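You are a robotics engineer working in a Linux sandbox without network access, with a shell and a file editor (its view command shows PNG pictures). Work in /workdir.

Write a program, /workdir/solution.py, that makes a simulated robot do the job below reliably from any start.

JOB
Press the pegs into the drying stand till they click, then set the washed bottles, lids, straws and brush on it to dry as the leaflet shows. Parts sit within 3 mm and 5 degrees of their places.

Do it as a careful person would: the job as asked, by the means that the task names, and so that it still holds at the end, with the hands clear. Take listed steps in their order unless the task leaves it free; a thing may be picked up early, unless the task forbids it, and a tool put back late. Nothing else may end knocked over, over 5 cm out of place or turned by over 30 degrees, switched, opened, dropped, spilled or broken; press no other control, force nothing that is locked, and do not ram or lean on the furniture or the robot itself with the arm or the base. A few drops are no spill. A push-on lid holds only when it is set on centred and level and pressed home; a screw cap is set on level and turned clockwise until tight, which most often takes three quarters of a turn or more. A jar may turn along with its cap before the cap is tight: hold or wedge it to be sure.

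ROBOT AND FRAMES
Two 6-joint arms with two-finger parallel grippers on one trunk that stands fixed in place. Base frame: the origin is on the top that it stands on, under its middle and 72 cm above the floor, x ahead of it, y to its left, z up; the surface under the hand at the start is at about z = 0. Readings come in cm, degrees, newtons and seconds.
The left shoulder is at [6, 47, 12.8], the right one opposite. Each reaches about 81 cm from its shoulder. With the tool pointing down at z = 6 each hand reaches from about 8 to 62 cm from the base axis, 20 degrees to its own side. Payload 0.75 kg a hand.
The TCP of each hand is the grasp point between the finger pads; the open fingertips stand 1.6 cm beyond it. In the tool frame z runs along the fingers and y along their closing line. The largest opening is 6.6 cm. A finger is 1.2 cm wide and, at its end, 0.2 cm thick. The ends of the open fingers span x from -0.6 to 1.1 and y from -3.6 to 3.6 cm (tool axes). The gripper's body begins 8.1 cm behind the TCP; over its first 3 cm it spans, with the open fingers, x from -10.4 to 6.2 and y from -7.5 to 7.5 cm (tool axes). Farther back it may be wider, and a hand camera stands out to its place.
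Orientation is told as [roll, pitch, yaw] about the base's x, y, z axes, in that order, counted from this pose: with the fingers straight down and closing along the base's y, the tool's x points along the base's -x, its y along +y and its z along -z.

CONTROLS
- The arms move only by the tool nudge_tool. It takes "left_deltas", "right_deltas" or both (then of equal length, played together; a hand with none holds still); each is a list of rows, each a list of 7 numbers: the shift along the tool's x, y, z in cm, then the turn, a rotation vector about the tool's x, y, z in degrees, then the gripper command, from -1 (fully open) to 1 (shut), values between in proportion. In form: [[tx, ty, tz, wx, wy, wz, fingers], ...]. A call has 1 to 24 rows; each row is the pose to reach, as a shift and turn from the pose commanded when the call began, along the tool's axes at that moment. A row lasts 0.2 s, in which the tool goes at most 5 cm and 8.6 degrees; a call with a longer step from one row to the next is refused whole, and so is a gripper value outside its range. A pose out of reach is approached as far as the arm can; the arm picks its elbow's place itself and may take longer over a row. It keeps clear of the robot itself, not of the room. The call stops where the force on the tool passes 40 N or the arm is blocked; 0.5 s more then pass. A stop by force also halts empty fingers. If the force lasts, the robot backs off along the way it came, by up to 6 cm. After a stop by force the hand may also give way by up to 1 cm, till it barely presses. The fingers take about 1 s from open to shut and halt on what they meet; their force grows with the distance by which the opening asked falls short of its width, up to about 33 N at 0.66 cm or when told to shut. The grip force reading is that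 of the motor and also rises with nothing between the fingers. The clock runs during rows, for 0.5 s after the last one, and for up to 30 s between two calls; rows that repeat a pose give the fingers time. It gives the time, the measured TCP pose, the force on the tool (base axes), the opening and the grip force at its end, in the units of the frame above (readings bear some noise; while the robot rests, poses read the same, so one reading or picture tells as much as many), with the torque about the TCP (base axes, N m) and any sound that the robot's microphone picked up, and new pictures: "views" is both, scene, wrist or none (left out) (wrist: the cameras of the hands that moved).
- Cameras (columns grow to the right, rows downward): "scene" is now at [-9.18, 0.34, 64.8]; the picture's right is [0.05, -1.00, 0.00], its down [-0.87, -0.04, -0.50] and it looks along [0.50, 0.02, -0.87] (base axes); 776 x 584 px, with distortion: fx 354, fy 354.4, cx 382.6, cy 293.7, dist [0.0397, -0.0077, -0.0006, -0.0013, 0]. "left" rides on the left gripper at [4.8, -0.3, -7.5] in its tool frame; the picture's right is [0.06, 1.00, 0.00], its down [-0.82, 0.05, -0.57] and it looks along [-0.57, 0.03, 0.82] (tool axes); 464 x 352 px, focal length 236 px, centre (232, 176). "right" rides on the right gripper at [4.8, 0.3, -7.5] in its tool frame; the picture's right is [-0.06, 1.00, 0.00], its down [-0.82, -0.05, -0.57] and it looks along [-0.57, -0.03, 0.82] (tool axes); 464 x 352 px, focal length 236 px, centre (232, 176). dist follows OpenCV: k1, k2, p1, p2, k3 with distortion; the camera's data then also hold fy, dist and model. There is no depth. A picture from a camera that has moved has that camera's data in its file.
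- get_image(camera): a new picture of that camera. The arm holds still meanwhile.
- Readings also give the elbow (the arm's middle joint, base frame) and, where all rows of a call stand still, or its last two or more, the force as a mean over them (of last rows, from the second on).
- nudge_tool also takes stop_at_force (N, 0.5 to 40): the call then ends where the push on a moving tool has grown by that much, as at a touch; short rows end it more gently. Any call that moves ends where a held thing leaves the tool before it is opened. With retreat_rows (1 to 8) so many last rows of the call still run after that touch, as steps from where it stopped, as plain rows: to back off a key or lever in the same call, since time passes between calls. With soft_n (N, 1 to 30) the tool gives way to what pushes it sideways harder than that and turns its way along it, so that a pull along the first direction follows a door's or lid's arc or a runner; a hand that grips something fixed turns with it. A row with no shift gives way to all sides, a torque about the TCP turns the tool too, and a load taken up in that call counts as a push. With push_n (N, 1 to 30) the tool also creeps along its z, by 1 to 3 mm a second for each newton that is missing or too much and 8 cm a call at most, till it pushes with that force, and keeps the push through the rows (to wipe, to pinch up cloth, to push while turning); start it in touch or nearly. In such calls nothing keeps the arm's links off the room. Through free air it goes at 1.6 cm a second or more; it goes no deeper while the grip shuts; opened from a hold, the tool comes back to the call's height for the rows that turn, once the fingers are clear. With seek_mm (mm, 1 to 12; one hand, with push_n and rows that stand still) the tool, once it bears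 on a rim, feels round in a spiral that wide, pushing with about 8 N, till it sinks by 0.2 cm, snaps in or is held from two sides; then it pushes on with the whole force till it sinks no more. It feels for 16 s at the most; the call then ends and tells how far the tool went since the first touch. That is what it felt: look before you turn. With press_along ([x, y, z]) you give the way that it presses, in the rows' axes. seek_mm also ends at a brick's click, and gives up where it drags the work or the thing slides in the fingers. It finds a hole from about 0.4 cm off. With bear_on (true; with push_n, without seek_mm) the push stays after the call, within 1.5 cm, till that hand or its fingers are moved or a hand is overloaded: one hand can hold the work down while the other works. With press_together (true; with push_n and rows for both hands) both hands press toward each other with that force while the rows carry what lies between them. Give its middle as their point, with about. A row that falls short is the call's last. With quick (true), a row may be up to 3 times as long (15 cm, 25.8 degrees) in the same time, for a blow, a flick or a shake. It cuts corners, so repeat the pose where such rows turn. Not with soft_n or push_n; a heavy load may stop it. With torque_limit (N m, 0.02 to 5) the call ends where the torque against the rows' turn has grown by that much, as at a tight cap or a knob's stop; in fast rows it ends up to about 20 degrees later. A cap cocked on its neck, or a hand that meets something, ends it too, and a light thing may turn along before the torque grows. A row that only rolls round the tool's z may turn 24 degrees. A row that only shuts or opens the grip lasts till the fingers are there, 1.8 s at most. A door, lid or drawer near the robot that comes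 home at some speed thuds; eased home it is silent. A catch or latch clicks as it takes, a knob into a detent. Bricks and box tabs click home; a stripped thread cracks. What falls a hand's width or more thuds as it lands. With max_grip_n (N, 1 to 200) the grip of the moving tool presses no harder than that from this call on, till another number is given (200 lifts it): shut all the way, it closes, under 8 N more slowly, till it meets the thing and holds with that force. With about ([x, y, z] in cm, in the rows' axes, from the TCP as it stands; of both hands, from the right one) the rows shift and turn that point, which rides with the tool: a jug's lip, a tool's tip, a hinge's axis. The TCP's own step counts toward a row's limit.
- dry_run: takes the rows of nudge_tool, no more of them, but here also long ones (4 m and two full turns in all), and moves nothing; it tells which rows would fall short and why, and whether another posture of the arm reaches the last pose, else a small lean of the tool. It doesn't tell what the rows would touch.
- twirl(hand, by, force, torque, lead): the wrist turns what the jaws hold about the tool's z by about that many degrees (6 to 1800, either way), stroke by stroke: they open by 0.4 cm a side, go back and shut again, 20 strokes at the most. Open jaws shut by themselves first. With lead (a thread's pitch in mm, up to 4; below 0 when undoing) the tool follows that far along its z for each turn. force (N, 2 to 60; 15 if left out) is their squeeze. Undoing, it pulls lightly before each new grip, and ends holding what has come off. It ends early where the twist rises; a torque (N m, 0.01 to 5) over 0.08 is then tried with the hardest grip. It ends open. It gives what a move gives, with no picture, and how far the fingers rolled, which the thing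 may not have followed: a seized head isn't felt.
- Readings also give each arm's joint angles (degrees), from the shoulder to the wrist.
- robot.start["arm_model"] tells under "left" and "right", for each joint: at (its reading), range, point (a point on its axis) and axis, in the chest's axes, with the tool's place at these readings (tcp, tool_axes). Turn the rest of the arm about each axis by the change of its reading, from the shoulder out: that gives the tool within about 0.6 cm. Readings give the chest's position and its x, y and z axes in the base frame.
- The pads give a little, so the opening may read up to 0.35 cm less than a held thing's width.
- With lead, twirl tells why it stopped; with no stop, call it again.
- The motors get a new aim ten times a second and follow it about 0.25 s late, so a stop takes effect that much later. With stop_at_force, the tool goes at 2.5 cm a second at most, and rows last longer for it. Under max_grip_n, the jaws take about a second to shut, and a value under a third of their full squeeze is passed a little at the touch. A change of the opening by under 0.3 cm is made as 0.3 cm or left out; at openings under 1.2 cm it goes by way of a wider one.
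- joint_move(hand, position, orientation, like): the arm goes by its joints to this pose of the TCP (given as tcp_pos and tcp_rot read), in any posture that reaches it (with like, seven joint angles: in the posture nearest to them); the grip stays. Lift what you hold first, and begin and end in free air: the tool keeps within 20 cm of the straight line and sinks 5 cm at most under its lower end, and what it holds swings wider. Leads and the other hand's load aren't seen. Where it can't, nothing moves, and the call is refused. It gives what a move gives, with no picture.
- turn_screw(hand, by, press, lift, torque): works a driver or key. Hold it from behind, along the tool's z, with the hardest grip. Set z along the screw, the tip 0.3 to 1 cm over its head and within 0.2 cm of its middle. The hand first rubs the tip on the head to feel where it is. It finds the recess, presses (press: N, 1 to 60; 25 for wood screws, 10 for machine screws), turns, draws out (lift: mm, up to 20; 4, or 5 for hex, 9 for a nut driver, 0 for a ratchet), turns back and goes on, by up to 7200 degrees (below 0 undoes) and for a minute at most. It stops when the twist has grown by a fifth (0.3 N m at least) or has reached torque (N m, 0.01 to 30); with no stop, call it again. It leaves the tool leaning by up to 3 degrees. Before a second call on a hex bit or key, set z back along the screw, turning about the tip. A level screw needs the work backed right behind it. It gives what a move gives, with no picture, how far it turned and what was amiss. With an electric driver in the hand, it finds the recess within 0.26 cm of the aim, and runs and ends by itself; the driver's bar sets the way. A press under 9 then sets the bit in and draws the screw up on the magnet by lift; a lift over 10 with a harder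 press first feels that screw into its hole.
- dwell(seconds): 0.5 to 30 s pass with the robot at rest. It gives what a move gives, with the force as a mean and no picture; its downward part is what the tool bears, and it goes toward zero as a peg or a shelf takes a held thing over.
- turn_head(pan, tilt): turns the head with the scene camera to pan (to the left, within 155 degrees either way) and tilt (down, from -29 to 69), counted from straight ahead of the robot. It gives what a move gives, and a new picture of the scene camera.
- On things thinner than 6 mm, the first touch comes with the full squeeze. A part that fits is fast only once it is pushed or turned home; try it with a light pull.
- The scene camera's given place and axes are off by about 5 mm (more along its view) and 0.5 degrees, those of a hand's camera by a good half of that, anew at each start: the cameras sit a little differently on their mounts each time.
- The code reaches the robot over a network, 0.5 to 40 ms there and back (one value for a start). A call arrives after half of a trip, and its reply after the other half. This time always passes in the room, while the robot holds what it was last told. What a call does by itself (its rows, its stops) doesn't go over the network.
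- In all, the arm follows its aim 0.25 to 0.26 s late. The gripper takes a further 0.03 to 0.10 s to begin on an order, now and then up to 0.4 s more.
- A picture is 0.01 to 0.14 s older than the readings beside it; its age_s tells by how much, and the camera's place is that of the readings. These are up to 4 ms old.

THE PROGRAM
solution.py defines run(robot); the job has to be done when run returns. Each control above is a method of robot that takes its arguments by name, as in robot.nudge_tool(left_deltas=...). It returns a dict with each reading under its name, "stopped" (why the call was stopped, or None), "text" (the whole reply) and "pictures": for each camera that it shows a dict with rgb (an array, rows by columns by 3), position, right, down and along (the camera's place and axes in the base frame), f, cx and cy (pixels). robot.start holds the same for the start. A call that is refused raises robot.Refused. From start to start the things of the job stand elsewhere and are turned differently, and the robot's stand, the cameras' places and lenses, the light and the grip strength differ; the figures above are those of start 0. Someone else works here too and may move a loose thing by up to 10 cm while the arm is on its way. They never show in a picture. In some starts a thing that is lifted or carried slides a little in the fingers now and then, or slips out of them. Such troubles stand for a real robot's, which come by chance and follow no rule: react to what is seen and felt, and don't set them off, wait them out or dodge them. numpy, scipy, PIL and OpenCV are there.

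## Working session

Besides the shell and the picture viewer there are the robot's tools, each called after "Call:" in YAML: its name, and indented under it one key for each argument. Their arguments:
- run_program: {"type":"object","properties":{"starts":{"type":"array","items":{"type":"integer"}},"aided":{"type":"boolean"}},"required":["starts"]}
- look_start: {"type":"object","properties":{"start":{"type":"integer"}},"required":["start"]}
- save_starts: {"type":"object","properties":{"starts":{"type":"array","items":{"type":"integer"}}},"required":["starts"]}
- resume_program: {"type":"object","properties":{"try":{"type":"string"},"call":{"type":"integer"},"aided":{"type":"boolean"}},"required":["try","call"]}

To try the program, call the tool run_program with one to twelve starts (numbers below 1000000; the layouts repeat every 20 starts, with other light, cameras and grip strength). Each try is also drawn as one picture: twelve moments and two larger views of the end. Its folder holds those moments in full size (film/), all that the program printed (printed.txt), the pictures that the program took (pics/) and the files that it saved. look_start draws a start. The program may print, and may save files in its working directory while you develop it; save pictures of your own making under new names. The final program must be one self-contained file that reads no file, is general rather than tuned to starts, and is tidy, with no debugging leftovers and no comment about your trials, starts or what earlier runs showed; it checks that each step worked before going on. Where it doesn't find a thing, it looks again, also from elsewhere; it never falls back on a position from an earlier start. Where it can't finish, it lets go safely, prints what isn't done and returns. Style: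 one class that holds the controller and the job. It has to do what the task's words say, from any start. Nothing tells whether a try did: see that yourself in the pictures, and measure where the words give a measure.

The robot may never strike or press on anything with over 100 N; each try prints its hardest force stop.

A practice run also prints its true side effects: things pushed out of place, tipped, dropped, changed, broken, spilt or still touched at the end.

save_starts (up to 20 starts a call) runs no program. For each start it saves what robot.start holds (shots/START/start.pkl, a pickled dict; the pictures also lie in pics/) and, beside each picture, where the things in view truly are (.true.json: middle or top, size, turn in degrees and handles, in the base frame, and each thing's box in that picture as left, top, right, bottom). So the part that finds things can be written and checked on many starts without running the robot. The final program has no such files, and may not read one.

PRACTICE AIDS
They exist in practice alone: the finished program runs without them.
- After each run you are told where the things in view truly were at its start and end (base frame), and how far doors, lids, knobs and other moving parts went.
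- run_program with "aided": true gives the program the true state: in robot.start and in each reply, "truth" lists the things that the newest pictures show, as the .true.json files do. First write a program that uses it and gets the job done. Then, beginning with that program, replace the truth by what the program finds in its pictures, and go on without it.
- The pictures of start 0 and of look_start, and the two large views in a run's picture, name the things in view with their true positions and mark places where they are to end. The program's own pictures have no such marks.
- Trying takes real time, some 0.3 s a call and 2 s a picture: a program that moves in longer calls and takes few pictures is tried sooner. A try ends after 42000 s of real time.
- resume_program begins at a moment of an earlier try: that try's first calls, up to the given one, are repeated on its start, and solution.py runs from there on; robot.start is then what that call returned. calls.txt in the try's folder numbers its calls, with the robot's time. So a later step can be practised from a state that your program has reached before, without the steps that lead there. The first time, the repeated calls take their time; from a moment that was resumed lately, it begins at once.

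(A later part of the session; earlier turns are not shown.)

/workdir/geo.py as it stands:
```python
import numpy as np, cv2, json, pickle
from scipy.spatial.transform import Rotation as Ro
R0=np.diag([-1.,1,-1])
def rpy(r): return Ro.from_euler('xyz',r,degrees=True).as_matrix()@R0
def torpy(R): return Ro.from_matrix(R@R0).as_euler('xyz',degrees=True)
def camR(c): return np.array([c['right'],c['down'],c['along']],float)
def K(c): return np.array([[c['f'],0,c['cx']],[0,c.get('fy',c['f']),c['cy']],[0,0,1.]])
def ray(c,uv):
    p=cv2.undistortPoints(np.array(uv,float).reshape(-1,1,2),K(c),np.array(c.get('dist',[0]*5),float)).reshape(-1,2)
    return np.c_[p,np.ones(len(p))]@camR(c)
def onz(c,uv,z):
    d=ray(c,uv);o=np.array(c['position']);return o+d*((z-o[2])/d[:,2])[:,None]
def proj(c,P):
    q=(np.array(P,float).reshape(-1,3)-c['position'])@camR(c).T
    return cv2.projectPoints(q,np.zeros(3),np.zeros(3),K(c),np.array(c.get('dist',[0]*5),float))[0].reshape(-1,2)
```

View /workdir/v/a.png

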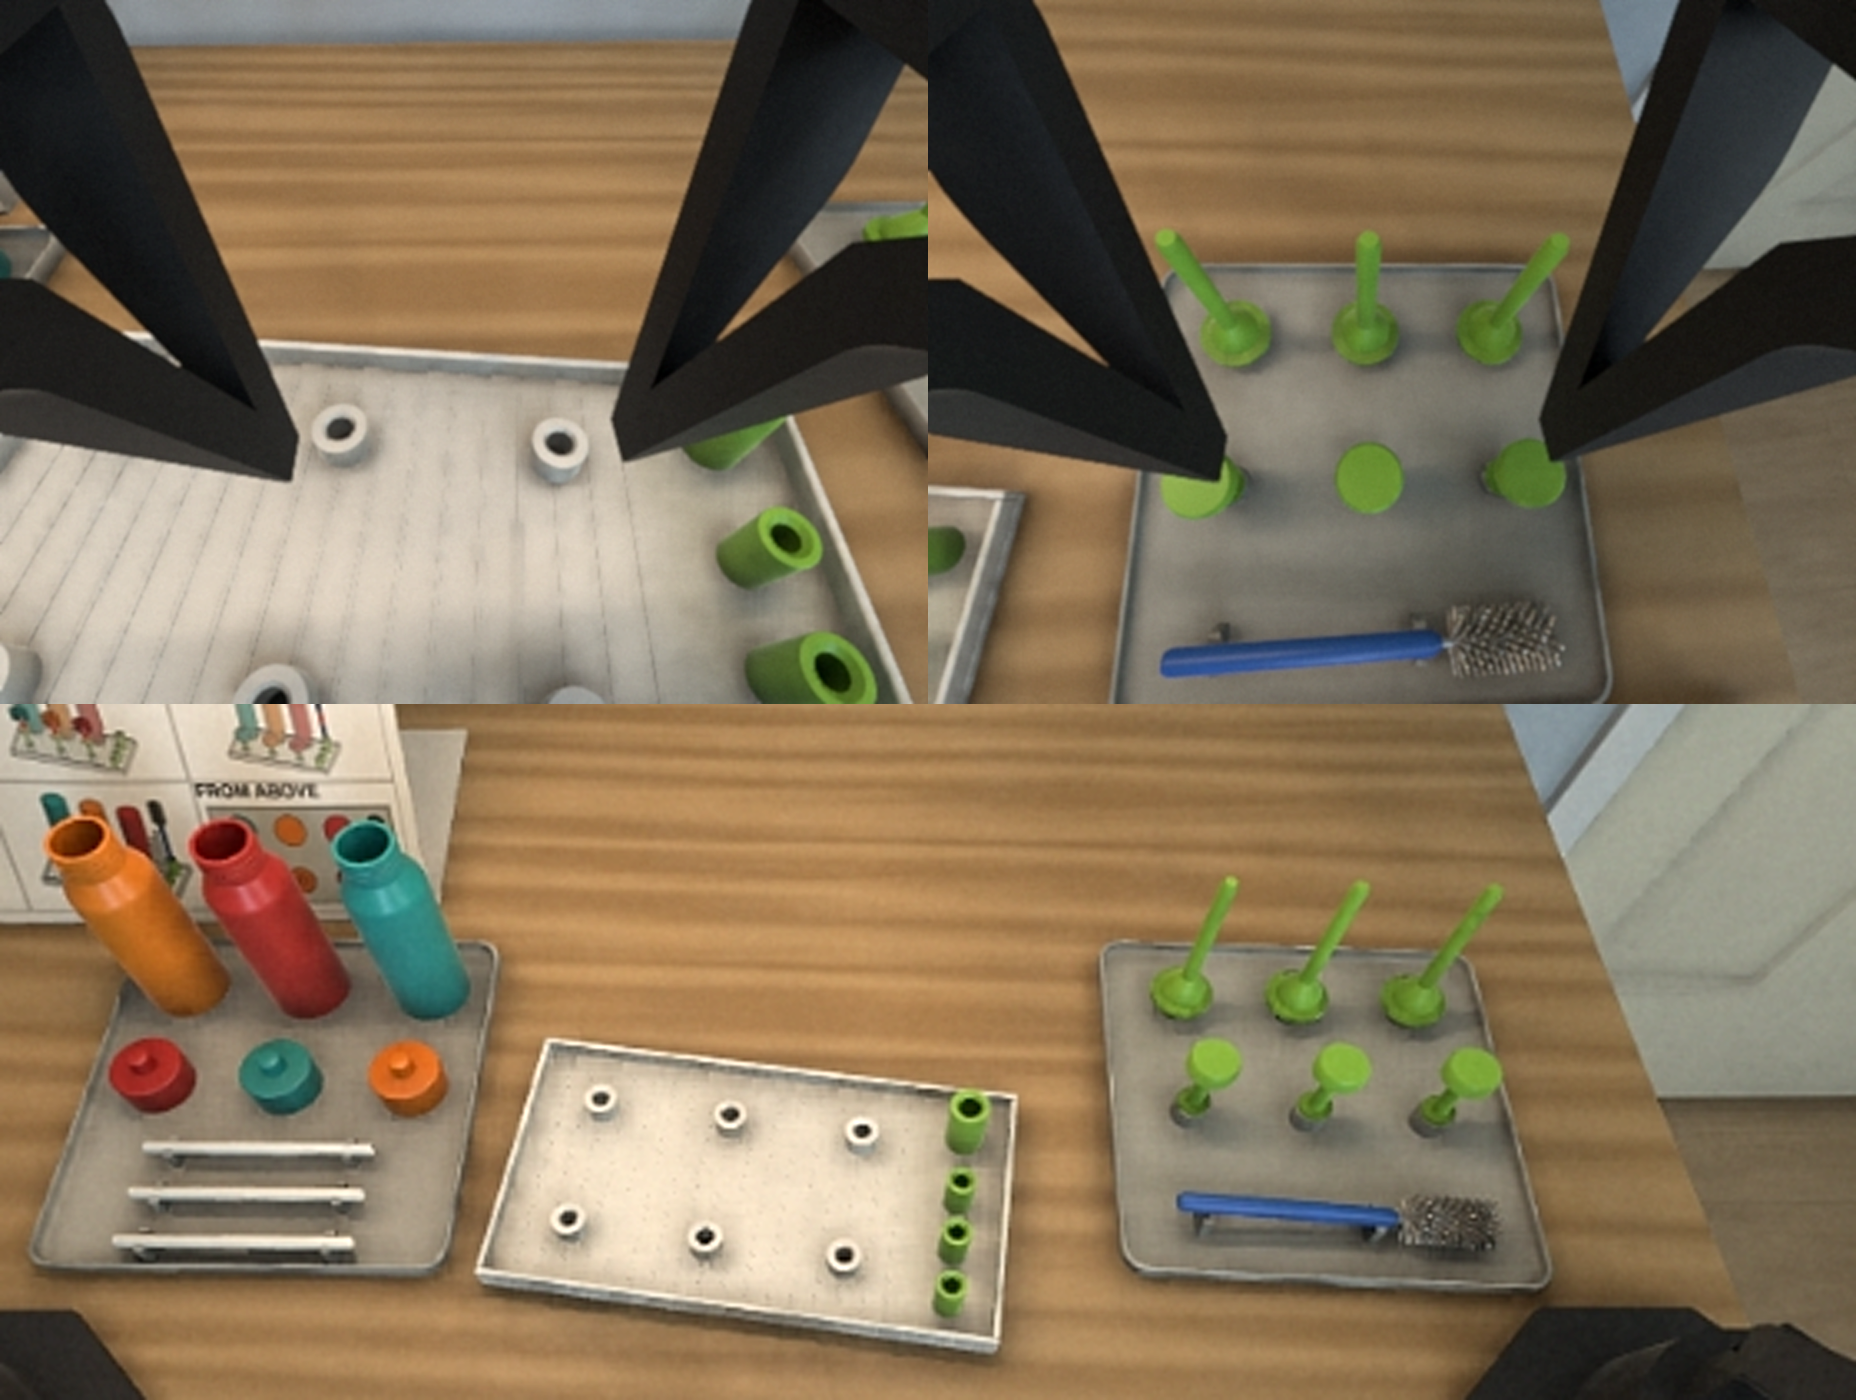

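View /workdir/v/b.png

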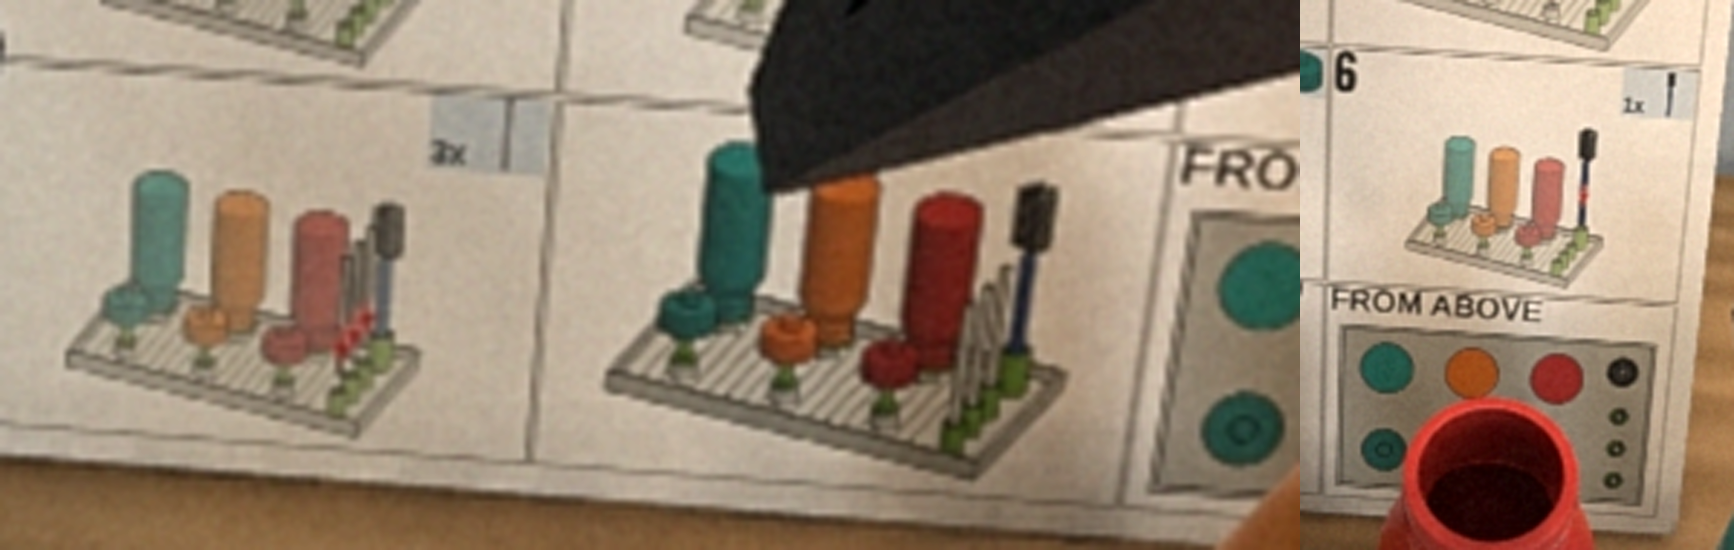

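```bash
cd /workdir; cat > kin.py <<'E'
import numpy as np
from geo import *
def rx(a): c,s=np.cos(np.radians(a)),np.sin(np.radians(a)); return np.array([[1,0,0],[0,c,-s],[0,s,c]])
def ry(a): c,s=np.cos(np.radians(a)),np.sin(np.radians(a)); return np.array([[c,0,s],[0,1,0],[-s,0,c]])
def rz(a): c,s=np.cos(np.radians(a)),np.sin(np.radians(a)); return np.array([[c,-s,0],[s,c,0],[0,0,1]])
SG={'left':-1,'right':1}
SH={'left':np.array([6,47,12.8]),'right':np.array([6,-47,12.8])}
UP=np.array([5.955,0,30.]);LF=30.0;LT=19.98
LO=np.array([-175,-104,2,-175,-105,-175.]);HI=np.array([175,70,178,175,126,175.])
def q6(r,h): return np.array(r[h+'_joint angles'])[[0,1,3,4,5,6]]
def fk(h,q,full=False):
    s=SG[h];A=rz(s*q[0])@ry(q[1]);e=SH[h]+A@UP;B=A@ry(q[2]);w=e+B[:,2]*LF
    R=B@rz(s*q[3])@ry(q[4])@rz(s*q[5]);p=w+R[:,2]*LT
    return (p,R,e,w) if full else (p,R)
def iks(h,p,R):
    s=SG[h];w=np.array(p)-R[:,2]*LT-SH[h];a=np.degrees(np.arctan2(w[1],w[0]));r=np.hypot(w[0],w[1]);d=np.linalg.norm(w)
    L=np.linalg.norm(UP);o=np.degrees(np.arctan2(UP[0],UP[2]))
    c=(d*d-L*L-LF*LF)/(2*L*LF)
    if abs(c)>1: return []
    b=np.arccos(c);t=np.degrees(np.arctan2(r,w[2])-np.arctan2(LF*np.sin(b),L+LF*np.cos(b)))
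    q2=t-o;q3=np.degrees(b)+o
    M=(rz(a)@ry(q2+q3)).T@R;out=[]
    for f in (1,-1):
        q5=f*np.degrees(np.arccos(np.clip(M[2,2],-1,1)))
        q4=np.degrees(np.arctan2(f*M[1,2],f*M[0,2]));q7=np.degrees(np.arctan2(f*M[2,1],-f*M[2,0]))
        out.append(np.array([s*a,q2,q3,s*q4,q5,s*q7]))
    return out
def ok(q,m=0): return bool(np.all(q>=LO+m) and np.all(q<=HI-m))
def ori(az,tilt,roll=0): return rz(az)@ry(-tilt)@R0@rz(roll)
E
python3 -c "
from kin import *
log=pickle.load(open('runs/003_start0/log.pkl','rb'))
for r in log[::2]:
  for h in SG:
    p,R=fk(h,q6(r,h));print(h,np.round(p-r[h+'_tcp_pos'],2),np.round(torpy(R)-r[h+'_tcp_rot'],2),np.round(iks(h,r[h+'_tcp_pos'],rpy(r[h+'_tcp_rot']))[0]-q6(r,h),2))
print(log[1]['truth'])
print(log[1]['pictures']['left'].keys())
for r in log:
  for h in SG:
    if h in r.get('pictures',{}):
      c=r['pictures'][h];R=rpy(r[h+'_tcp_rot']);print(h,np.round(R.T@(c['position']-r[h+'_tcp_pos']),2),np.round(camR(c)@R,4).tolist())
"; pip list 2>/dev/null | head -40; which gcc g++ cc
```

```text
left [-0.01 -0.02  0.03] [-0.09 -0.04  0.  ] [-0.01  0.03  0.02 -0.04  0.03 -0.  ]
right [0.01 0.04 0.03] [ 0.04 -0.05  0.1 ] [-0.02 -0.13  0.31  0.02 -0.12  0.08]
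left [ 0.   -0.03 -0.05] [ 0.04  0.16 -0.08] [-0.06 -0.08  0.03  0.02 -0.12 -0.01]
right [-0.01  0.01  0.02] [-0.04  0.01  0.1 ] [-0.02 -0.11  0.26  0.02 -0.18  0.08]
left [0.01 0.   0.  ] [ 0.04  0.   -0.05] [-0.01 -0.02  0.02  0.01  0.    0.03]
right [-0.01  0.01  0.03] [0.06 0.01 0.1 ] [-0.    0.01  0.04 -0.04 -0.02  0.08]
left [ 0.01  0.01 -0.01] [-0.07  0.05  0.06] [ 0.07 -0.01  0.02 -0.12  0.02  0.09]
right [-0.    0.01  0.04] [0.06 0.01 0.1 ] [ 0.01 -0.03  0.14 -0.04 -0.07  0.09]
left [ 0.02 -0.04 -0.02] [ 0.04  0.08 -0.07] [-0.1  -0.09  0.06  0.05 -0.05 -0.05]
right [-0.    0.    0.01] [-0.03  0.06  0.1 ] [ 0.01 -0.12  0.22 -0.04 -0.16  0.09]
left [-0.01 -0.04  0.  ] [-0.03  0.02 -0.07] [-0.08 -0.    0.01 -0.03 -0.02 -0.02]
right [0.01 0.   0.01] [-0.03  0.06  0.1 ] [ 0.02 -0.14  0.27 -0.04 -0.19  0.1 ]
left [-0.01  0.02  0.03] [ 0.08 -0.04  0.08] [ 0.05  0.03  0.04  0.02  0.02 -0.03]
right [ 0.   -0.03  0.02] [ 0.    0.04 -0.01] [ 0.03  0.05 -0.05 -0.04 -0.01  0.03]
left [-0.02  0.    0.02] [ 0.1   0.03 -0.12] [-0.04  0.06 -0.    0.09  0.01  0.09]
right [ 0.04 -0.   -0.04] [ 0.06  0.11 -0.05] [ 0.1  -0.06 -0.01 -0.11  0.02  0.03]
left [-0.04 -0.   -0.04] [-0.04  0.16 -0.12] [ 0.   -0.03 -0.06  0.09 -0.06  0.13]
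right [-0.02  0.04  0.02] [0.07 0.01 0.17] [ 0.01  0.03  0.01 -0.04 -0.1   0.17]
left [-0.01 -0.03 -0.03] [-0.11  0.09 -0.13] [-0.04 -0.03 -0.04 -0.01 -0.08  0.09]
right [-0.02 -0.02  0.01] [-0.08  0.02  0.08] [0.   0.02 0.01 0.08 0.01 0.09]
[{'name': 'drying stand base', 'centre': [24.2, 2.9, 2.4], 'size': [31.0, 17.0, 4.8], 'yaw': -98.0, 'tilt': 0, 'foot_top_z': [0.0, 4.8]}, {'name': 'teal open bottle', 'centre': [39.7, 25.5, 7.4], 'size': [5.2, 5.2, 14.0], 'yaw': -1.0, 'tilt': 0, 'foot_top_z': [0.4, 14.4]}, {'name': 'teal bottle lid', 'centre': [32.0, 33.9, 2.1], 'size': [4.5, 4.5, 3.3], 'yaw': -1.0, 'tilt': 0, 'foot_top_z': [0.4, 3.7]}, {'name': 'thick straw', 'centre': [20.2, 34.0, 1.8], 'size': [0.8, 0.8, 14.0], 'yaw': -1.0, 'tilt': 90, 'foot_top_z': [1.3, 2.3]}, {'name': 'orange open bottle', 'centre': [40.0, 41.9, 7.4], 'size': [5.2, 5.2, 14.0], 'yaw': -1.0, 'tilt': 0, 'foot_top_z': [0.4, 14.4]}, {'name': 'orange bottle lid', 'centre': [31.9, 25.7, 2.1], 'size': [4.5, 4.5, 3.3], 'yaw': -1.0, 'tilt': 0, 'foot_top_z': [0.4, 3.7]}, {'name': 'thick straw', 'centre': [23.4, 34.0, 1.8], 'size': [0.8, 0.8, 14.0], 'yaw': -1.0, 'tilt': 90, 'foot_top_z': [1.3, 2.3]}, {'name': 'red open bottle', 'centre': [39.8, 33.7, 7.4], 'size': [5.2, 5.2, 14.0], 'yaw': -1.0, 'tilt': 0, 'foot_top_z': [0.4, 14.4]}, {'name': 'red bottle lid', 'centre': [32.2, 42.1, 2.1], 'size': [4.5, 4.5, 3.3], 'yaw': -1.0, 'tilt': 0, 'foot_top_z': [0.4, 3.7]}, {'name': 'thick straw', 'centre': [26.6, 33.9, 1.8], 'size': [0.8, 0.8, 14.0], 'yaw': -1.0, 'tilt': 90, 'foot_top_z': [1.3, 2.3]}, {'name': 'small brush', 'centre': [21.5, -31.6, 2.5], 'size': [3.0, 3.0, 18.6], 'yaw': 86.0, 'tilt': 94, 'foot_top_z': [0.4, 4.6]}, {'name': 'tall peg', 'centre': [38.2, -25.1, 6.6], 'size': [4.0, 4.0, 12.0], 'yaw': -3.0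, 'tilt': 0, 'foot_top_z': [0.6, 12.6]}, {'name': 'mushroom peg', 'centre': [29.7, -24.7, 3.7], 'size': [3.1, 3.1, 6.2], 'yaw': -3.0, 'tilt': 0, 'foot_top_z': [0.6, 6.8]}, {'name': 'tall peg', 'centre': [37.8, -32.6, 6.6], 'size': [4.0, 4.0, 12.0], 'yaw': -3.0, 'tilt': 0, 'foot_top_z': [0.6, 12.6]}, {'name': 'mushroom peg', 'centre': [29.3, -32.1, 3.7], 'size': [3.1, 3.1, 6.2], 'yaw': -3.0, 'tilt': 0, 'foot_top_z': [0.6, 6.8]}, {'name': 'tall peg', 'centre': [37.4, -40.1, 6.6], 'size': [4.0, 4.0, 12.0], 'yaw': -3.0, 'tilt': 0, 'foot_top_z': [0.6, 12.6]}]
dict_keys(['position', 'right', 'down', 'along', 'f', 'cx', 'cy', 'age_s', 'rgb'])
left [ 4.7  -0.29 -7.55] [[0.0611, 0.9982, 0.0], [-0.8167, 0.05, -0.5748], [-0.5738, 0.0352, 0.8183]]
left [ 4.7  -0.29 -7.55] [[0.0609, 0.9981, -0.0002], [-0.8171, 0.0497, -0.5742], [-0.5732, 0.0352, 0.8187]]
left [ 4.7  -0.3  -7.53] [[0.0612, 0.9981, -0.0008], [-0.8169, 0.0496, -0.5747], [-0.5737, 0.0358, 0.8183]]
left [ 4.72 -0.28 -7.53] [[0.0615, 0.998, 0.0001], [-0.8166, 0.0504, -0.5748], [-0.5739, 0.0353, 0.8182]]
left [ 4.72 -0.29 -7.57] [[0.0612, 0.9981, 0.0001], [-0.8162, 0.05, -0.5757], [-0.5747, 0.0351, 0.8177]]
left [ 4.7  -0.27 -7.54] [[0.0608, 0.9982, 0.0002], [-0.8167, 0.0499, -0.5751], [-0.574, 0.0348, 0.8181]]
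left [ 4.71 -0.31 -7.57] [[0.0613, 0.9981, -0.0], [-0.8168, 0.0501, -0.5746], [-0.5735, 0.0352, 0.8184]]
left [ 4.71 -0.32 -7.57] [[0.0614, 0.9981, 0.0005], [-0.8167, 0.0504, -0.5748], [-0.5737, 0.0349, 0.8182]]
left [ 4.71 -0.3  -7.58] [[0.0611, 0.9982, 0.0008], [-0.8171, 0.0504, -0.5743], [-0.5733, 0.0343, 0.8186]]
right [ 4.69  0.26 -7.5 ] [[-0.0595, 0.9982, 0.0008], [-0.8167, -0.0481, -0.5751], [-0.5741, -0.0349, 0.818]]
right [ 4.73  0.26 -7.48] [[-0.0584, 0.9984, 0.0008], [-0.8167, -0.0473, -0.5751], [-0.5741, -0.0343, 0.818]]
right [ 4.7   0.27 -7.46] [[-0.0597, 0.9982, 0.0008], [-0.8165, -0.0484, -0.5753], [-0.5742, -0.0349, 0.818]]which: no gcc in (/usr/local/sbin:/usr/local/bin:/usr/sbin:/usr/bin:/sbin:/bin)
which: no g++ in (/usr/local/sbin:/usr/local/bin:/usr/sbin:/usr/bin:/sbin:/bin)
which: no cc in (/usr/local/sbin:/usr/local/bin:/usr/sbin:/usr/bin:/sbin:/bin)
```

```bash
cd /workdir; cat > dev.py <<'E'
import numpy as np, pickle
from kin import *
np.set_printoptions(precision=2,suppress=True,linewidth=170)
def rv(R): return Ro.from_matrix(R).as_rotvec(degrees=True)
def ex(w): return Ro.from_rotvec(w,degrees=True).as_matrix()
class Bot:
    def __init__(s,robot):
        s.robot=robot;s.r=robot.start;s.log=[];s.g={'left':-1,'right':-1}
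        s.cmd={h:s.pose(h) for h in SG}
    def pose(s,h): return np.array(s.r[h+'_tcp_pos'],float),rpy(s.r[h+'_tcp_rot'])
    def rec(s,r,tag=''):
        s.r=r;r=dict(r);r['tag']=tag;r['cmd']=dict(s.cmd);s.log.append(r);return r
    def rows(s,h,poses,tag='',**kw):
        for k in range(0,len(poses),24):
            p0,R=s.cmd[h];ch=poses[k:k+24]
            rows=[[float(x) for x in list(R.T@(p-p0))+list(rv(R.T@Q))+[s.g[h]]] for p,Q in ch]
            k2=dict(kw)
            if k+24<len(poses): k2.pop('views',None)
            r=s.robot.nudge_tool(**{h+'_deltas':rows},**k2)
            s.cmd[h]=ch[-1];r=s.rec(r,tag)
            if r['stopped']: print('STOP',r['stopped']);break
        return r
    def line(s,h,p,R,step=3,astep=7,hold=0,**kw):
        p0,Q=s.cmd[h];p=np.array(p,float);w=rv(Q.T@R)
        n=int(max(np.linalg.norm(p-p0)/step,np.linalg.norm(w)/astep))+1
        P=[(p0+(p-p0)*(i+1)/n,Q@ex(w*(i+1)/n)) for i in range(n)]
        return s.rows(h,P+P[-1:]*hold,**kw)
    def qcmd(s,h):
        q=q6(s.r,h);return min(iks(h,*s.cmd[h]),key=lambda x:abs(x-q).sum())
    def jm(s,h,p,R,like=None,tag=''):
        kw={} if like is None else {'like':[float(x) for x in np.insert(like,2,0)]}
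        r=s.robot.joint_move(hand=h,position=[float(x) for x in p],orientation=[float(x) for x in torpy(R)],**kw)
        s.cmd[h]=(np.array(p,float),R);return s.rec(r,tag)
    def img(s,c,tag=''):
        r=s.robot.get_image(camera=c);r2=dict(s.r);r2.update(r);return s.rec(r2,tag)
    def show(s,h,t=''):
        p,R=s.pose(h);P,Q=s.cmd[h]
        try: dq=q6(s.r,h)-s.qcmd(h)
        except ValueError: dq=None
        print(t,'%.1f'%s.r['clock'],p,'e',p-P,rv(R@Q.T),'dq',dq,'F',s.r[h+'_wrist_force'],'w',s.r[h+'_grip_width'])
    def save(s): pickle.dump(s.log,open('log.pkl','wb'))
E
cat > solution.py <<'E'
import sys; sys.path.insert(0,'/workdir')
from dev import *
import time
def run(robot):
    b=Bot(robot)
    try:
        b.jm('left',[25,50,28],ori(0,0));b.show('left')
        h='right'
        b.jm(h,[25,-8,16],ori(60,20));b.show(h,'jm')
        print(b.r['text'])
        p,R=b.cmd[h]
        for ax in range(3):
            for d in (.1,.2,.3,.4,.6,.8,1.0,1.2,1.1,1.0,.8,.6,.4,.2,0):
                b.line(h,p+np.eye(3)[ax]*d,R,hold=1);b.show(h,f'ax{ax} {d}')
        b.rec(robot.dwell(seconds=5));b.show(h,'dwell')
        q=b.qcmd(h)
        for amp,per in ((1.5,1),(1.5,2),(2.5,1),(1.0,2)):
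            b.line(h,p+[1,1,2],R);b.line(h,p,R);b.show(h,'plain')
            n=12 if per==1 else 20
            P=[fk(h,q+amp*(1-i/n)*(-1)**(i//per)*np.array([.5,.5,-.7,1,1,1])) for i in range(n+1)]
            b.rows(h,P);b.show(h,f'dither {amp} {per}')
        t=time.time();r=b.img('right');print(time.time()-t, r['text'][:300]);b.show(h)
        for P,az,tilt,roll in (([25,-3,9],60,45,0),([25,-10,9],70,45,0),([22,-8,9],30,45,0),([24,-5,10],90,30,0),([26,-4,12],60,10,0),([24,-8,12],60,40,160),([24,-8,12],0,30,0),([24,-8,14],60,0,-90),([24,-8,14],60,0,90),([25,2,9],70,50,0),([22,-14,12],70,0,0)):
            R=ori(az,tilt,roll);P=np.array(P,float)
            if not [q for q in iks(h,P,R) if ok(q)]: print('no',P,az,tilt,roll);continue
            b.jm(h,P+[0,0,7],R,like=iks(h,P,R)[0]);b.line(h,P,R,views='wrist',hold=2,tag='stand');b.show(h,f'{az} {tilt} {roll}');b.line(h,P+[0,0,7],R)
        b.line(h,[25,-20,24],ori(50,10))
        for P,az,tilt,roll in (([29,-21,11],50,20,0),([37,-26,16],40,0,0),([29,-30,11],0,15,0),([23,-33,9],0,0,0),([23,-28,9],60,0,0)):
            R=ori(az,tilt,roll);P=np.array(P,float)
            b.line(h,[*P[:2],22],R);b.line(h,P,R,views='wrist',hold=2,tag='tray');b.show(h,f'{az} {tilt} {roll}');b.line(h,[*P[:2],22],R)
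        b.g[h]=1;b.line(h,*b.cmd[h],hold=6,views='wrist',tag='shut');b.show(h)
        b.g[h]=0.6;b.line(h,*b.cmd[h],hold=6,views='wrist',tag='half');b.show(h)
    finally: b.save()
E
```

```text
(no output)
```

Call:
run_program:
  starts: [0]

```text
start 0: the program ran to its end; ended at 156 s after 112 calls; force stops 0; side effects: none; picture: runs/004_start0/film.png
truly, at the start (base frame, cm): drying stand base middle [24.2, 2.9, 2.4], turned -98.0 degrees; teal open bottle middle [39.7, 25.5, 7.4], turned -1.0 degrees; teal bottle lid middle [32.0, 33.9, 2.1], turned -1.0 degrees; thick straw middle [20.2, 34.0, 1.8], turned -1.0 degrees; orange open bottle middle [40.0, 41.9, 7.4], turned -1.0 degrees; orange bottle lid middle [31.9, 25.7, 2.1], turned -1.0 degrees; thick straw middle [23.4, 34.0, 1.8], turned -1.0 degrees; red open bottle middle [39.8, 33.7, 7.4], turned -1.0 degrees; red bottle lid middle [32.2, 42.1, 2.1], turned -1.0 degrees; thick straw middle [26.6, 33.9, 1.8], turned -1.0 degrees; small brush middle [21.5, -31.6, 2.5], turned 86.0 degrees; tall peg middle [38.2, -25.1, 6.6], turned -3.0 degrees; mushroom peg middle [29.7, -24.7, 3.7], turned -3.0 degrees; tall peg middle [37.8, -32.6, 6.6], turned -3.0 degrees; mushroom peg middle [29.3, -32.1, 3.7], turned -3.0 degrees; tall peg middle [37.4, -40.1, 6.6], turned -3.0 degrees
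truly, at the end (base frame, cm): drying stand base middle [24.2, 2.9, 2.4], turned -98.0 degrees; teal open bottle middle [39.7, 25.5, 7.4], turned -1.0 degrees; teal bottle lid middle [32.0, 33.9, 2.1], turned -1.0 degrees; thick straw middle [20.2, 34.0, 1.8], turned -1.0 degrees; orange open bottle middle [40.0, 41.9, 7.4], turned -1.0 degrees; orange bottle lid middle [31.9, 25.7, 2.1], turned -1.0 degrees; thick straw middle [23.4, 34.0, 1.8], turned -1.0 degrees; red open bottle middle [39.8, 33.7, 7.4], turned -1.0 degrees; red bottle lid middle [32.2, 42.1, 2.1], turned -1.0 degrees; thick straw middle [26.6, 33.9, 1.8], turned -1.0 degrees; small brush middle [21.5, -31.6, 2.5], turned 86.0 degrees; tall peg middle [38.2, -25.1, 6.6], turned -3.0 degrees; mushroom peg middle [29.7, -24.7, 3.7], turned -3.0 degrees; tall peg middle [37.8, -32.6, 6.6], turned -3.0 degrees; mushroom peg middle [29.3, -32.1, 3.7], turned -3.0 degrees; tall peg middle [37.4, -40.1, 6.6], turned -3.0 degrees
[-0.31  0.26 -0.33] dq [-0.11  0.06  0.14  0.76  0.29 -0.52] F [0.0, 0.3, 2.1] w 6.59
70 45 0 80.3 [ 24.9  -10.01   8.95] e [-0.1  -0.01 -0.05] [-0.23  0.24  0.14] dq [ 0.05 -0.   -0.06 -2.37  0.31  2.41] F [1.0, 0.4, 1.9] w 6.59
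30 45 0 85.2 [22.04 -8.17  8.93] e [ 0.04 -0.17 -0.07] [-0.26  0.31 -0.27] dq [-0.18 -0.07  0.13  0.69  0.04 -0.58] F [0.6, 1.1, 2.7] w 6.59
90 30 0 90.2 [23.92 -5.03  9.84] e [-0.08 -0.03 -0.16] [-0.4   0.17 -0.  ] dq [ 0.05  0.27 -0.09 -0.26  0.31  0.35] F [-0.2, 0.3, 1.8] w 6.59
60 10 0 94.1 [26.03 -4.12 11.85] e [ 0.03 -0.12 -0.15] [-0.38  0.34  0.02] dq [-0.15  0.17 -0.    0.14  0.38 -0.31] F [0.1, 1.8, 2.7] w 6.59
60 40 160 99.7 [24.1  -8.13 11.95] e [ 0.1  -0.13 -0.05] [-0.89 -0.58  1.92] dq [-0.65  0.   -0.12  3.27  0.29 -5.7 ] F [0.8, 0.9, 3.9] w 6.59
0 30 0 104.2 [24.02 -8.06 11.79] e [ 0.02 -0.06 -0.21] [-0.35  0.4  -0.3 ] dq [-0.19  0.35 -0.24  0.49  0.17 -0.23] F [0.4, 0.8, 2.6] w 6.59
60 0 -90 109.8 [23.93 -8.1  13.86] e [-0.07 -0.1  -0.14] [-0.45  0.03 -0.2 ] dq [ 0.08  0.12  0.13 -0.2   0.25  0.38] F [0.7, 0.5, 2.2] w 6.59
60 0 90 115.5 [23.97 -8.01 13.8 ] e [-0.03 -0.01 -0.2 ] [-0.35  0.2   0.  ] dq [-0.02  0.32  0.03  0.1   0.05 -0.02] F [0.8, 0.6, 2.7] w 6.59
70 50 0 120.3 [25.08  1.96  8.79] e [ 0.08 -0.04 -0.21] [-0.61  0.36 -0.15] dq [-0.12  0.24 -0.33 -6.38  0.82  6.53] F [0.9, 0.8, 2.1] w 6.59
70 0 0 125.1 [ 21.89 -14.06  11.92] e [-0.11 -0.06 -0.08] [-0.25  0.2  -0.1 ] dq [0.07 0.06 0.04 0.1  0.2  0.07] F [-0.1, 1.2, 2.5] w 6.59
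50 20 0 130.2 [ 28.95 -21.06  10.88] e [-0.05 -0.06 -0.12] [-0.43  0.11 -0.27] dq [ 0.16  0.2  -0.03 -0.43  0.22  0.63] F [0.1, 0.6, 3.2] w 6.59
40 0 0 134.5 [ 36.9  -25.91  15.91] e [-0.1   0.09 -0.09] [-0.04  0.36  0.1 ] dq [ 0.09  0.24 -0.08  0.1   0.24 -0.01] F [1.1, 1.0, 3.2] w 6.59
0 15 0 139.3 [ 28.95 -30.    11.01] e [-0.05  0.    0.01] [ 0.19  0.3  -0.05] dq [-0.14 -0.16 -0.    0.55  0.15 -0.41] F [1.1, 0.1, 3.4] w 6.59
0 0 0 143.7 [ 22.94 -33.08   9.06] e [-0.06 -0.08  0.06] [-0.1 -0.2 -0. ] dq [ 0.13 -0.27  0.09 -0.2   0.18  0.23] F [0.9, -0.1, 3.6] w 6.59
60 0 0 149.5 [ 23.02 -28.07   8.97] e [ 0.02 -0.07 -0.03] [-0.17  0.1  -0.3 ] dq [-0.08  0.08 -0.05 -0.1   0.17  0.12] F [0.5, 0.1, 2.2] w 6.59
 153.8 [ 22.84 -28.09  21.31] e [-0.16 -0.09 -0.69] [-1.15  1.01 -0.1 ] dq [ 0.12  0.76  0.69 -0.    0.15  0.12] F [0.3, 0.9, -3.1] w 0.0
 156.3 [ 22.86 -28.07  21.36] e [-0.14 -0.07 -0.64] [-1.06  0.96 -0.1 ] dq [ 0.12  0.76  0.59 -0.    0.15  0.12] F [0.6, -1.0, -2.5] w 1.29
```

```bash
cd /workdir; sed -n '1,2p;24,84p' runs/004_start0/printed.txt | cut -c1-170; cat > view.py <<'E'
import cv2,numpy as np,pickle
def sheet(ims,out='v/a.png',cols=3,k=1.4,gain=1.3):
    ims=[cv2.resize(i,None,fx=k,fy=k,interpolation=cv2.INTER_CUBIC) for i in ims]
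    H=max(i.shape[0] for i in ims);W=max(i.shape[1] for i in ims)
    ims=[np.pad(i,((0,H-i.shape[0]),(0,W-i.shape[1]),(0,0))) for i in ims]
    for n,i in enumerate(ims): cv2.putText(i,str(n),(3,16),0,0.55,(255,255,0),1)
    while len(ims)%cols: ims.append(ims[0]*0)
    m=np.vstack([np.hstack(ims[i:i+cols]) for i in range(0,len(ims),cols)])
    cv2.imwrite(out,np.clip(m[...,::-1]*gain,0,255).astype('uint8'))
def load(n):
    import glob
    return pickle.load(open(glob.glob(f'/workdir/runs/{n:03d}_*')[0]+'/log.pkl','rb'))
E
python3 -c "
from view import *
log=load(4)
sheet([r['pictures']['right']['rgb'][::-1,::-1] for r in log if r['tag'] in('stand','tray','shut','half')],cols=4,k=1.05)
"
```

```text
 1.9 [25.45 49.97 27.71] e [ 0.45 -0.03 -0.29] [-0.1  0.8 -0.1] dq [ 0.37  1.2  -0.26 -0.1  -0.14  0.17] F [5.0, 0.6, 2.8] w 6.59
jm 4.0 [25.15 -8.03 14.45] e [ 0.15 -0.03 -1.55] [-1.99  1.16 -0.5 ] dq [-0.18  2.11 -0.11  0.09  0.31  0.28] F [3.8, 7.2, 0.8] w 6.59
ax0 0.2 5.8 [25.11 -8.05 14.45] e [-0.09 -0.05 -1.55] [-2.    0.94 -0.26] dq [ 0.11  1.86  0.19 -0.13  0.18  0.41] F [2.5, 3.8, -1.0] w 6.59
ax0 0.3 6.8 [25.13 -8.06 14.47] e [-0.17 -0.06 -1.53] [-2.    0.94 -0.06] dq [ 0.25  1.78  0.29 -0.19  0.17  0.38] F [1.1, 4.1, 0.5] w 6.59
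ax0 0.4 7.7 [25.23 -8.11 14.5 ] e [-0.17 -0.11 -1.5 ] [-2.05  0.85 -0.1 ] dq [ 0.19  1.7   0.39 -0.15  0.15  0.34] F [1.1, 2.1, -0.7] w 6.59
ax0 0.6 8.7 [25.42 -8.2  14.5 ] e [-0.18 -0.2  -1.5 ] [-1.91  0.89 -0.06] dq [ 0.17  1.44  0.59 -0.17  0.12  0.28] F [-0.9, 1.2, -1.5] w 6.59
ax0 0.8 9.6 [25.54 -8.23 14.54] e [-0.26 -0.23 -1.46] [-1.91  0.89 -0.06] dq [ 0.25  1.28  0.79 -0.18  0.08  0.4 ] F [-1.6, -1.6, -2.3] w 6.59
ax0 1.0 10.5 [25.77 -8.27 14.63] e [-0.23 -0.27 -1.37] [-1.74  0.79 -0.07] dq [ 0.22  1.12  0.8  -0.2   0.04  0.33] F [-1.8, -1.8, -3.2] w 6.59
ax0 1.2 11.5 [25.97 -8.22 14.81] e [-0.23 -0.22 -1.19] [-1.57  0.69 -0.07] dq [ 0.2   0.96  0.81 -0.21  0.    0.26] F [-1.4, -2.0, -3.2] w 6.59
ax0 1.1 12.4 [25.98 -8.21 14.84] e [-0.12 -0.21 -1.16] [-1.48  0.64 -0.07] dq [ 0.06  1.04  0.6  -0.16  0.02  0.1 ] F [-1.8, -2.1, -2.2] w 6.59
ax0 1.0 13.3 [25.98 -8.2  14.85] e [-0.02 -0.2  -1.15] [-1.48  0.64 -0.07] dq [-0.08  1.12  0.5  -0.1   0.04 -0.07] F [0.6, 0.2, -1.0] w 6.59
ax0 0.8 14.3 [25.83 -8.13 14.86] e [ 0.03 -0.13 -1.14] [-1.43  0.72 -0.13] dq [-0.15  1.28  0.29  0.02  0.08 -0.1 ] F [1.4, 3.2, 0.4] w 6.59
ax0 0.6 15.2 [25.64 -8.06 14.84] e [ 0.04 -0.06 -1.16] [-1.43  0.72 -0.03] dq [-0.03  1.44  0.09  0.03  0.12 -0.02] F [2.3, 2.3, 0.4] w 6.59
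ax0 0.4 16.1 [25.51 -7.99 14.82] e [ 0.11  0.01 -1.18] [-1.43  0.72 -0.03] dq [-0.11  1.6  -0.01  0.05  0.15 -0.16] F [2.8, 4.6, 0.7] w 6.59
ax0 0.2 17.1 [25.32 -8.02 14.72] e [ 0.12 -0.02 -1.28] [-1.65  0.74 -0.07] dq [-0.19  1.66 -0.01  0.07  0.18 -0.19] F [2.5, 4.1, 0.9] w 6.59
ax0 0 18.0 [25.11 -8.07 14.58] e [ 0.11 -0.07 -1.42] [-1.83  0.84 -0.07] dq [-0.18  1.81  0.09 -0.01  0.21 -0.12] F [2.8, 6.1, 1.0] w 6.59
ax1 0.1 18.9 [25.09 -8.07 14.58] e [ 0.09 -0.17 -1.42] [-1.83  0.84 -0.07] dq [-0.24  1.65  0.3   0.01  0.17 -0.2 ] F [1.8, 2.7, -0.5] w 6.59
ax1 0.2 19.9 [25.02 -8.03 14.59] e [ 0.02 -0.23 -1.41] [-1.83  0.84 -0.07] dq [-0.21  1.48  0.51  0.04  0.12 -0.17] F [1.6, 1.3, -0.7] w 6.59
ax1 0.3 20.8 [24.96 -7.99 14.61] e [-0.04 -0.29 -1.39] [-1.83  0.84 -0.07] dq [-0.08  1.32  0.72 -0.04  0.08 -0.05] F [-0.2, -1.5, -2.0] w 6.59
ax1 0.4 21.8 [24.97 -7.91 14.68] e [-0.03 -0.31 -1.32] [-1.65  0.74 -0.07] dq [-0.14  1.15  0.73 -0.01  0.03 -0.12] F [-0.9, -2.6, -2.8] w 6.59
ax1 0.6 22.7 [25.   -7.68 15.  ] e [ 0.   -0.28 -1.  ] [-1.17  0.57 -0.03] dq [-0.17  0.83  0.75  0.04 -0.06 -0.07] F [-0.6, -3.8, -2.6] w 6.59
ax1 0.8 23.6 [24.98 -7.51 15.21] e [-0.02 -0.31 -0.79] [-1.    0.47 -0.03] dq [-0.1   0.5   0.77 -0.01 -0.16 -0.12] F [-1.1, -6.0, -2.5] w 6.59
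ax1 1.0 24.6 [24.91 -7.34 15.39] e [-0.09 -0.34 -0.61] [-0.74  0.32 -0.03] dq [-0.03  0.17  0.79 -0.06 -0.16  0.03] F [-2.8, -5.9, -2.7] w 6.59
ax1 1.2 25.5 [24.91 -7.13 15.39] e [-0.09 -0.33 -0.61] [-0.74  0.32 -0.03] dq [-0.06  0.14  0.92 -0.01 -0.16 -0.01] F [-2.4, -6.0, -2.2] w 6.59
ax1 1.1 26.4 [24.91 -7.11 15.4 ] e [-0.09 -0.21 -0.6 ] [-0.74  0.32 -0.03] dq [ 0.01  0.3   0.61 -0.03 -0.11  0.06] F [-1.5, -3.6, -1.1] w 6.59
ax1 1.0 27.4 [24.92 -7.1  15.4 ] e [-0.08 -0.1  -0.6 ] [-0.74  0.32 -0.03] dq [ 0.07  0.47  0.39 -0.06 -0.06  0.13] F [-0.6, -1.2, -0.9] w 6.59
ax1 0.8 28.3 [24.91 -7.14 15.36] e [-0.09  0.06 -0.64] [-0.74  0.32 -0.03] dq [ 0.2   0.8   0.07 -0.11  0.04  0.28] F [0.7, 3.5, 1.7] w 6.59
ax1 0.6 29.2 [24.89 -7.34 15.14] e [-0.11  0.06 -0.86] [-1.13  0.44 -0.07] dq [ 0.23  1.13 -0.05 -0.16  0.14  0.33] F [1.5, 3.4, 1.7] w 6.59
ax1 0.4 30.2 [24.86 -7.59 14.87] e [-0.14  0.01 -1.13] [-1.48  0.64 -0.07] dq [ 0.26  1.45  0.03 -0.21  0.23  0.38] F [2.0, 5.6, 1.4] w 6.59
ax1 0.2 31.1 [24.91 -7.78 14.59] e [-0.09  0.02 -1.41] [-1.87  0.75 -0.1 ] dq [ 0.19  1.78  0.11 -0.16  0.22  0.33] F [1.8, 4.3, -0.5] w 6.59
ax1 0 32.0 [24.96 -8.01 14.43] e [-0.04 -0.01 -1.57] [-2.05  0.85 -0.1 ] dq [ 0.12  2.01  0.09 -0.21  0.21  0.28] F [1.8, 7.1, 0.9] w 6.59
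ax2 0.1 33.0 [24.95 -8.02 14.44] e [-0.05 -0.02 -1.66] [-2.05  0.85 -0.1 ] dq [ 0.12  2.06  0.23 -0.22  0.03  0.29] F [0.9, 2.8, -1.8] w 6.59
ax2 0.2 33.9 [24.95 -8.02 14.5 ] e [-0.05 -0.02 -1.7 ] [-2.05  0.85 -0.1 ] dq [ 0.12  2.01  0.37 -0.22 -0.16  0.29] F [2.6, 5.2, -1.1] w 6.59
ax2 0.3 34.8 [24.93 -8.07 14.55] e [-0.07 -0.07 -1.75] [-2.05  0.85 -0.1 ] dq [ 0.12  1.95  0.51 -0.13 -0.14  0.2 ] F [1.6, 3.7, -2.7] w 6.59
ax2 0.4 35.8 [24.94 -8.08 14.55] e [-0.06 -0.08 -1.85] [-2.13  0.9  -0.1 ] dq [ 0.12  2.    0.65 -0.13 -0.23  0.21] F [1.2, 1.9, -3.6] w 6.59
ax2 0.6 36.7 [24.89 -8.18 14.62] e [-0.11 -0.18 -1.98] [-2.31  1.   -0.1 ] dq [ 0.12  1.99  0.83 -0.14 -0.3   0.22] F [0.3, 1.1, -3.9] w 6.59
ax2 0.8 37.6 [24.91 -8.12 14.91] e [-0.09 -0.12 -1.89] [-2.31  1.   -0.1 ] dq [ 0.12  2.07  0.61 -0.15 -0.07  0.24] F [0.1, 0.0, -3.6] w 6.59
ax2 1.0 38.6 [24.89 -8.16 15.01] e [-0.11 -0.16 -1.99] [-2.39  1.05 -0.1 ] dq [ 0.12  2.06  0.7  -0.16 -0.14  0.25] F [0.9, 0.4, -4.4] w 6.59
ax2 1.2 39.5 [24.89 -8.2  15.18] e [-0.11 -0.2  -2.02] [-2.39  1.05 -0.1 ] dq [ 0.12  1.94  0.89 -0.16 -0.21  0.17] F [-0.2, 0.7, -3.7] w 6.59
ax2 1.1 40.5 [24.9  -8.19 15.23] e [-0.1  -0.19 -1.87] [-2.39  1.05 -0.1 ] dq [ 0.12  1.9   0.74 -0.16 -0.02  0.16] F [0.5, 0.7, -2.8] w 6.59
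ax2 1.0 41.4 [24.91 -8.15 15.25] e [-0.09 -0.15 -1.75] [-2.31  1.   -0.1 ] dq [ 0.02  1.86  0.5  -0.16  0.16  0.15] F [1.0, 2.7, -2.3] w 6.59
ax2 0.8 42.3 [24.96 -8.06 15.32] e [-0.04 -0.06 -1.48] [-1.96  0.8  -0.1 ] dq [ 0.02  1.77  0.21 -0.15  0.23  0.14] F [3.0, 4.8, 0.9] w 6.59
ax2 0.6 43.2 [24.99 -8.01 15.3 ] e [-0.01 -0.01 -1.3 ] [-1.74  0.79 -0.07] dq [ 0.02  1.59  0.03 -0.14  0.3   0.12] F [2.9, 5.2, 0.6] w 6.59
ax2 0.4 44.2 [24.96 -8.06 15.15] e [-0.04 -0.06 -1.25] [-1.65  0.74 -0.07] dq [ 0.02  1.5   0.15 -0.13  0.17  0.11] F [2.5, 5.4, 1.8] w 6.59
ax2 0.2 45.1 [24.97 -8.03 15.12] e [-0.03 -0.03 -1.08] [-1.57  0.69 -0.07] dq [ 0.02  1.41 -0.03 -0.12  0.24  0.09] F [2.5, 5.6, 1.2] w 6.59
ax2 0 46.1 [24.99 -8.01 15.02] e [-0.01 -0.01 -0.98] [-1.39  0.59 -0.07] dq [ 0.02  1.31 -0.01 -0.11  0.31  0.08] F [1.8, 4.6, 2.1] w 6.59
dwell 51.6 [24.95 -8.06 14.97] e [-0.05 -0.06 -1.03] [-1.39  0.59 -0.07] dq [ 0.12  1.21  0.09 -0.11  0.21  0.08] F [0.6, 2.7, 1.9] w 6.59
plain 53.0 [25.18 -8.01 14.81] e [ 0.18 -0.01 -1.19] [-1.74  0.79 -0.07] dq [-0.28  1.81 -0.31  0.09  0.51 -0.32] F [3.3, 4.7, 1.5] w 6.59
dither 1.5 1 56.2 [25.02 -8.13 14.56] e [ 0.02 -0.13 -1.44] [-1.91  0.88  0.14] dq [-0.08  1.71  0.19  0.09  0.11 -0.32] F [1.8, 3.8, -0.3] w 6.59
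plain 57.7 [25.17 -8.   14.7 ] e [ 0.17  0.   -1.3 ] [-1.87  0.97 -0.03] dq [-0.28  1.91 -0.31  0.29  0.51 -0.42] F [3.8, 5.5, 1.0] w 6.59
dither 1.5 2 62.4 [24.95 -8.18 14.68] e [-0.05 -0.18 -1.32] [-1.69  0.87 -0.13] dq [-0.08  1.41  0.39 -0.01  0.11  0.08] F [1.5, 2.5, -1.1] w 6.59
plain 63.9 [25.07 -8.04 14.76] e [ 0.07 -0.04 -1.24] [-1.64  0.95 -0.2 ] dq [-0.18  1.71 -0.11  0.19  0.41 -0.12] F [3.5, 5.3, 0.8] w 6.59
dither 2.5 1 67.0 [24.95 -8.13 14.62] e [-0.05 -0.13 -1.38] [-1.79  0.7   0.1 ] dq [ 0.02  1.51  0.39 -0.11  0.11 -0.12] F [0.6, 0.8, -1.6] w 6.59
plain 68.5 [25.12 -8.   14.68] e [ 0.12  0.   -1.32] [-2.05  0.85  0.1 ] dq [-0.08  1.91 -0.31 -0.11  0.61 -0.22] F [3.5, 6.1, 1.4] w 6.59
dither 1.0 2 73.2 [24.95 -8.2  14.58] e [-0.05 -0.2  -1.42] [-2.    0.94 -0.06] dq [ 0.02  1.61  0.39 -0.01  0.31  0.08] F [1.4, 0.5, -1.7] w 6.59
0.4702022075653076 taken
 73.2 [24.95 -8.2  14.58] e [-0.05 -0.2  -1.42] [-2.    0.94 -0.06] dq [ 0.02  1.61  0.39 -0.01  0.31  0.08] F [1.4, 0.5, -1.7] w 6.59
60 45 0 76.2 [25.08 -3.19  8.81] e [ 0.08 -0.19 -0.19] [-0.31  0.26 -0.33] dq [-0.11  0.06  0.14  0.76  0.29 -0.52] F [0.0, 0.3, 2.1] w 6.59
70 45 0 80.3 [ 24.9  -10.01   8.95] e [-0.1  -0.01 -0.05] [-0.23  0.24  0.14] dq [ 0.05 -0.   -0.06 -2.37  0.31  2.41] F [1.0, 0.4, 1.9] w 6.59
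30 45 0 85.2 [22.04 -8.17  8.93] e [ 0.04 -0.17 -0.07] [-0.26  0.31 -0.27] dq [-0.18 -0.07  0.13  0.69  0.04 -0.58] F [0.6, 1.1, 2.7] w 6.59
90 30 0 90.2 [23.92 -5.03  9.84] e [-0.08 -0.03 -0.16] [-0.4   0.17 -0.  ] dq [ 0.05  0.27 -0.09 -0.26  0.31  0.35] F [-0.2, 0.3, 1.8] w 6.59
60 10 0 94.1 [26.03 -4.12 11.85] e [ 0.03 -0.12 -0.15] [-0.38  0.34  0.02] dq [-0.15  0.17 -0.    0.14  0.38 -0.31] F [0.1, 1.8, 2.7] w 6.59
60 40 160 99.7 [24.1  -8.13 11.95] e [ 0.1  -0.13 -0.05] [-0.89 -0.58  1.92] dq [-0.65  0.   -0.12  3.27  0.29 -5.7 ] F [0.8, 0.9, 3.9] w 6.59
```

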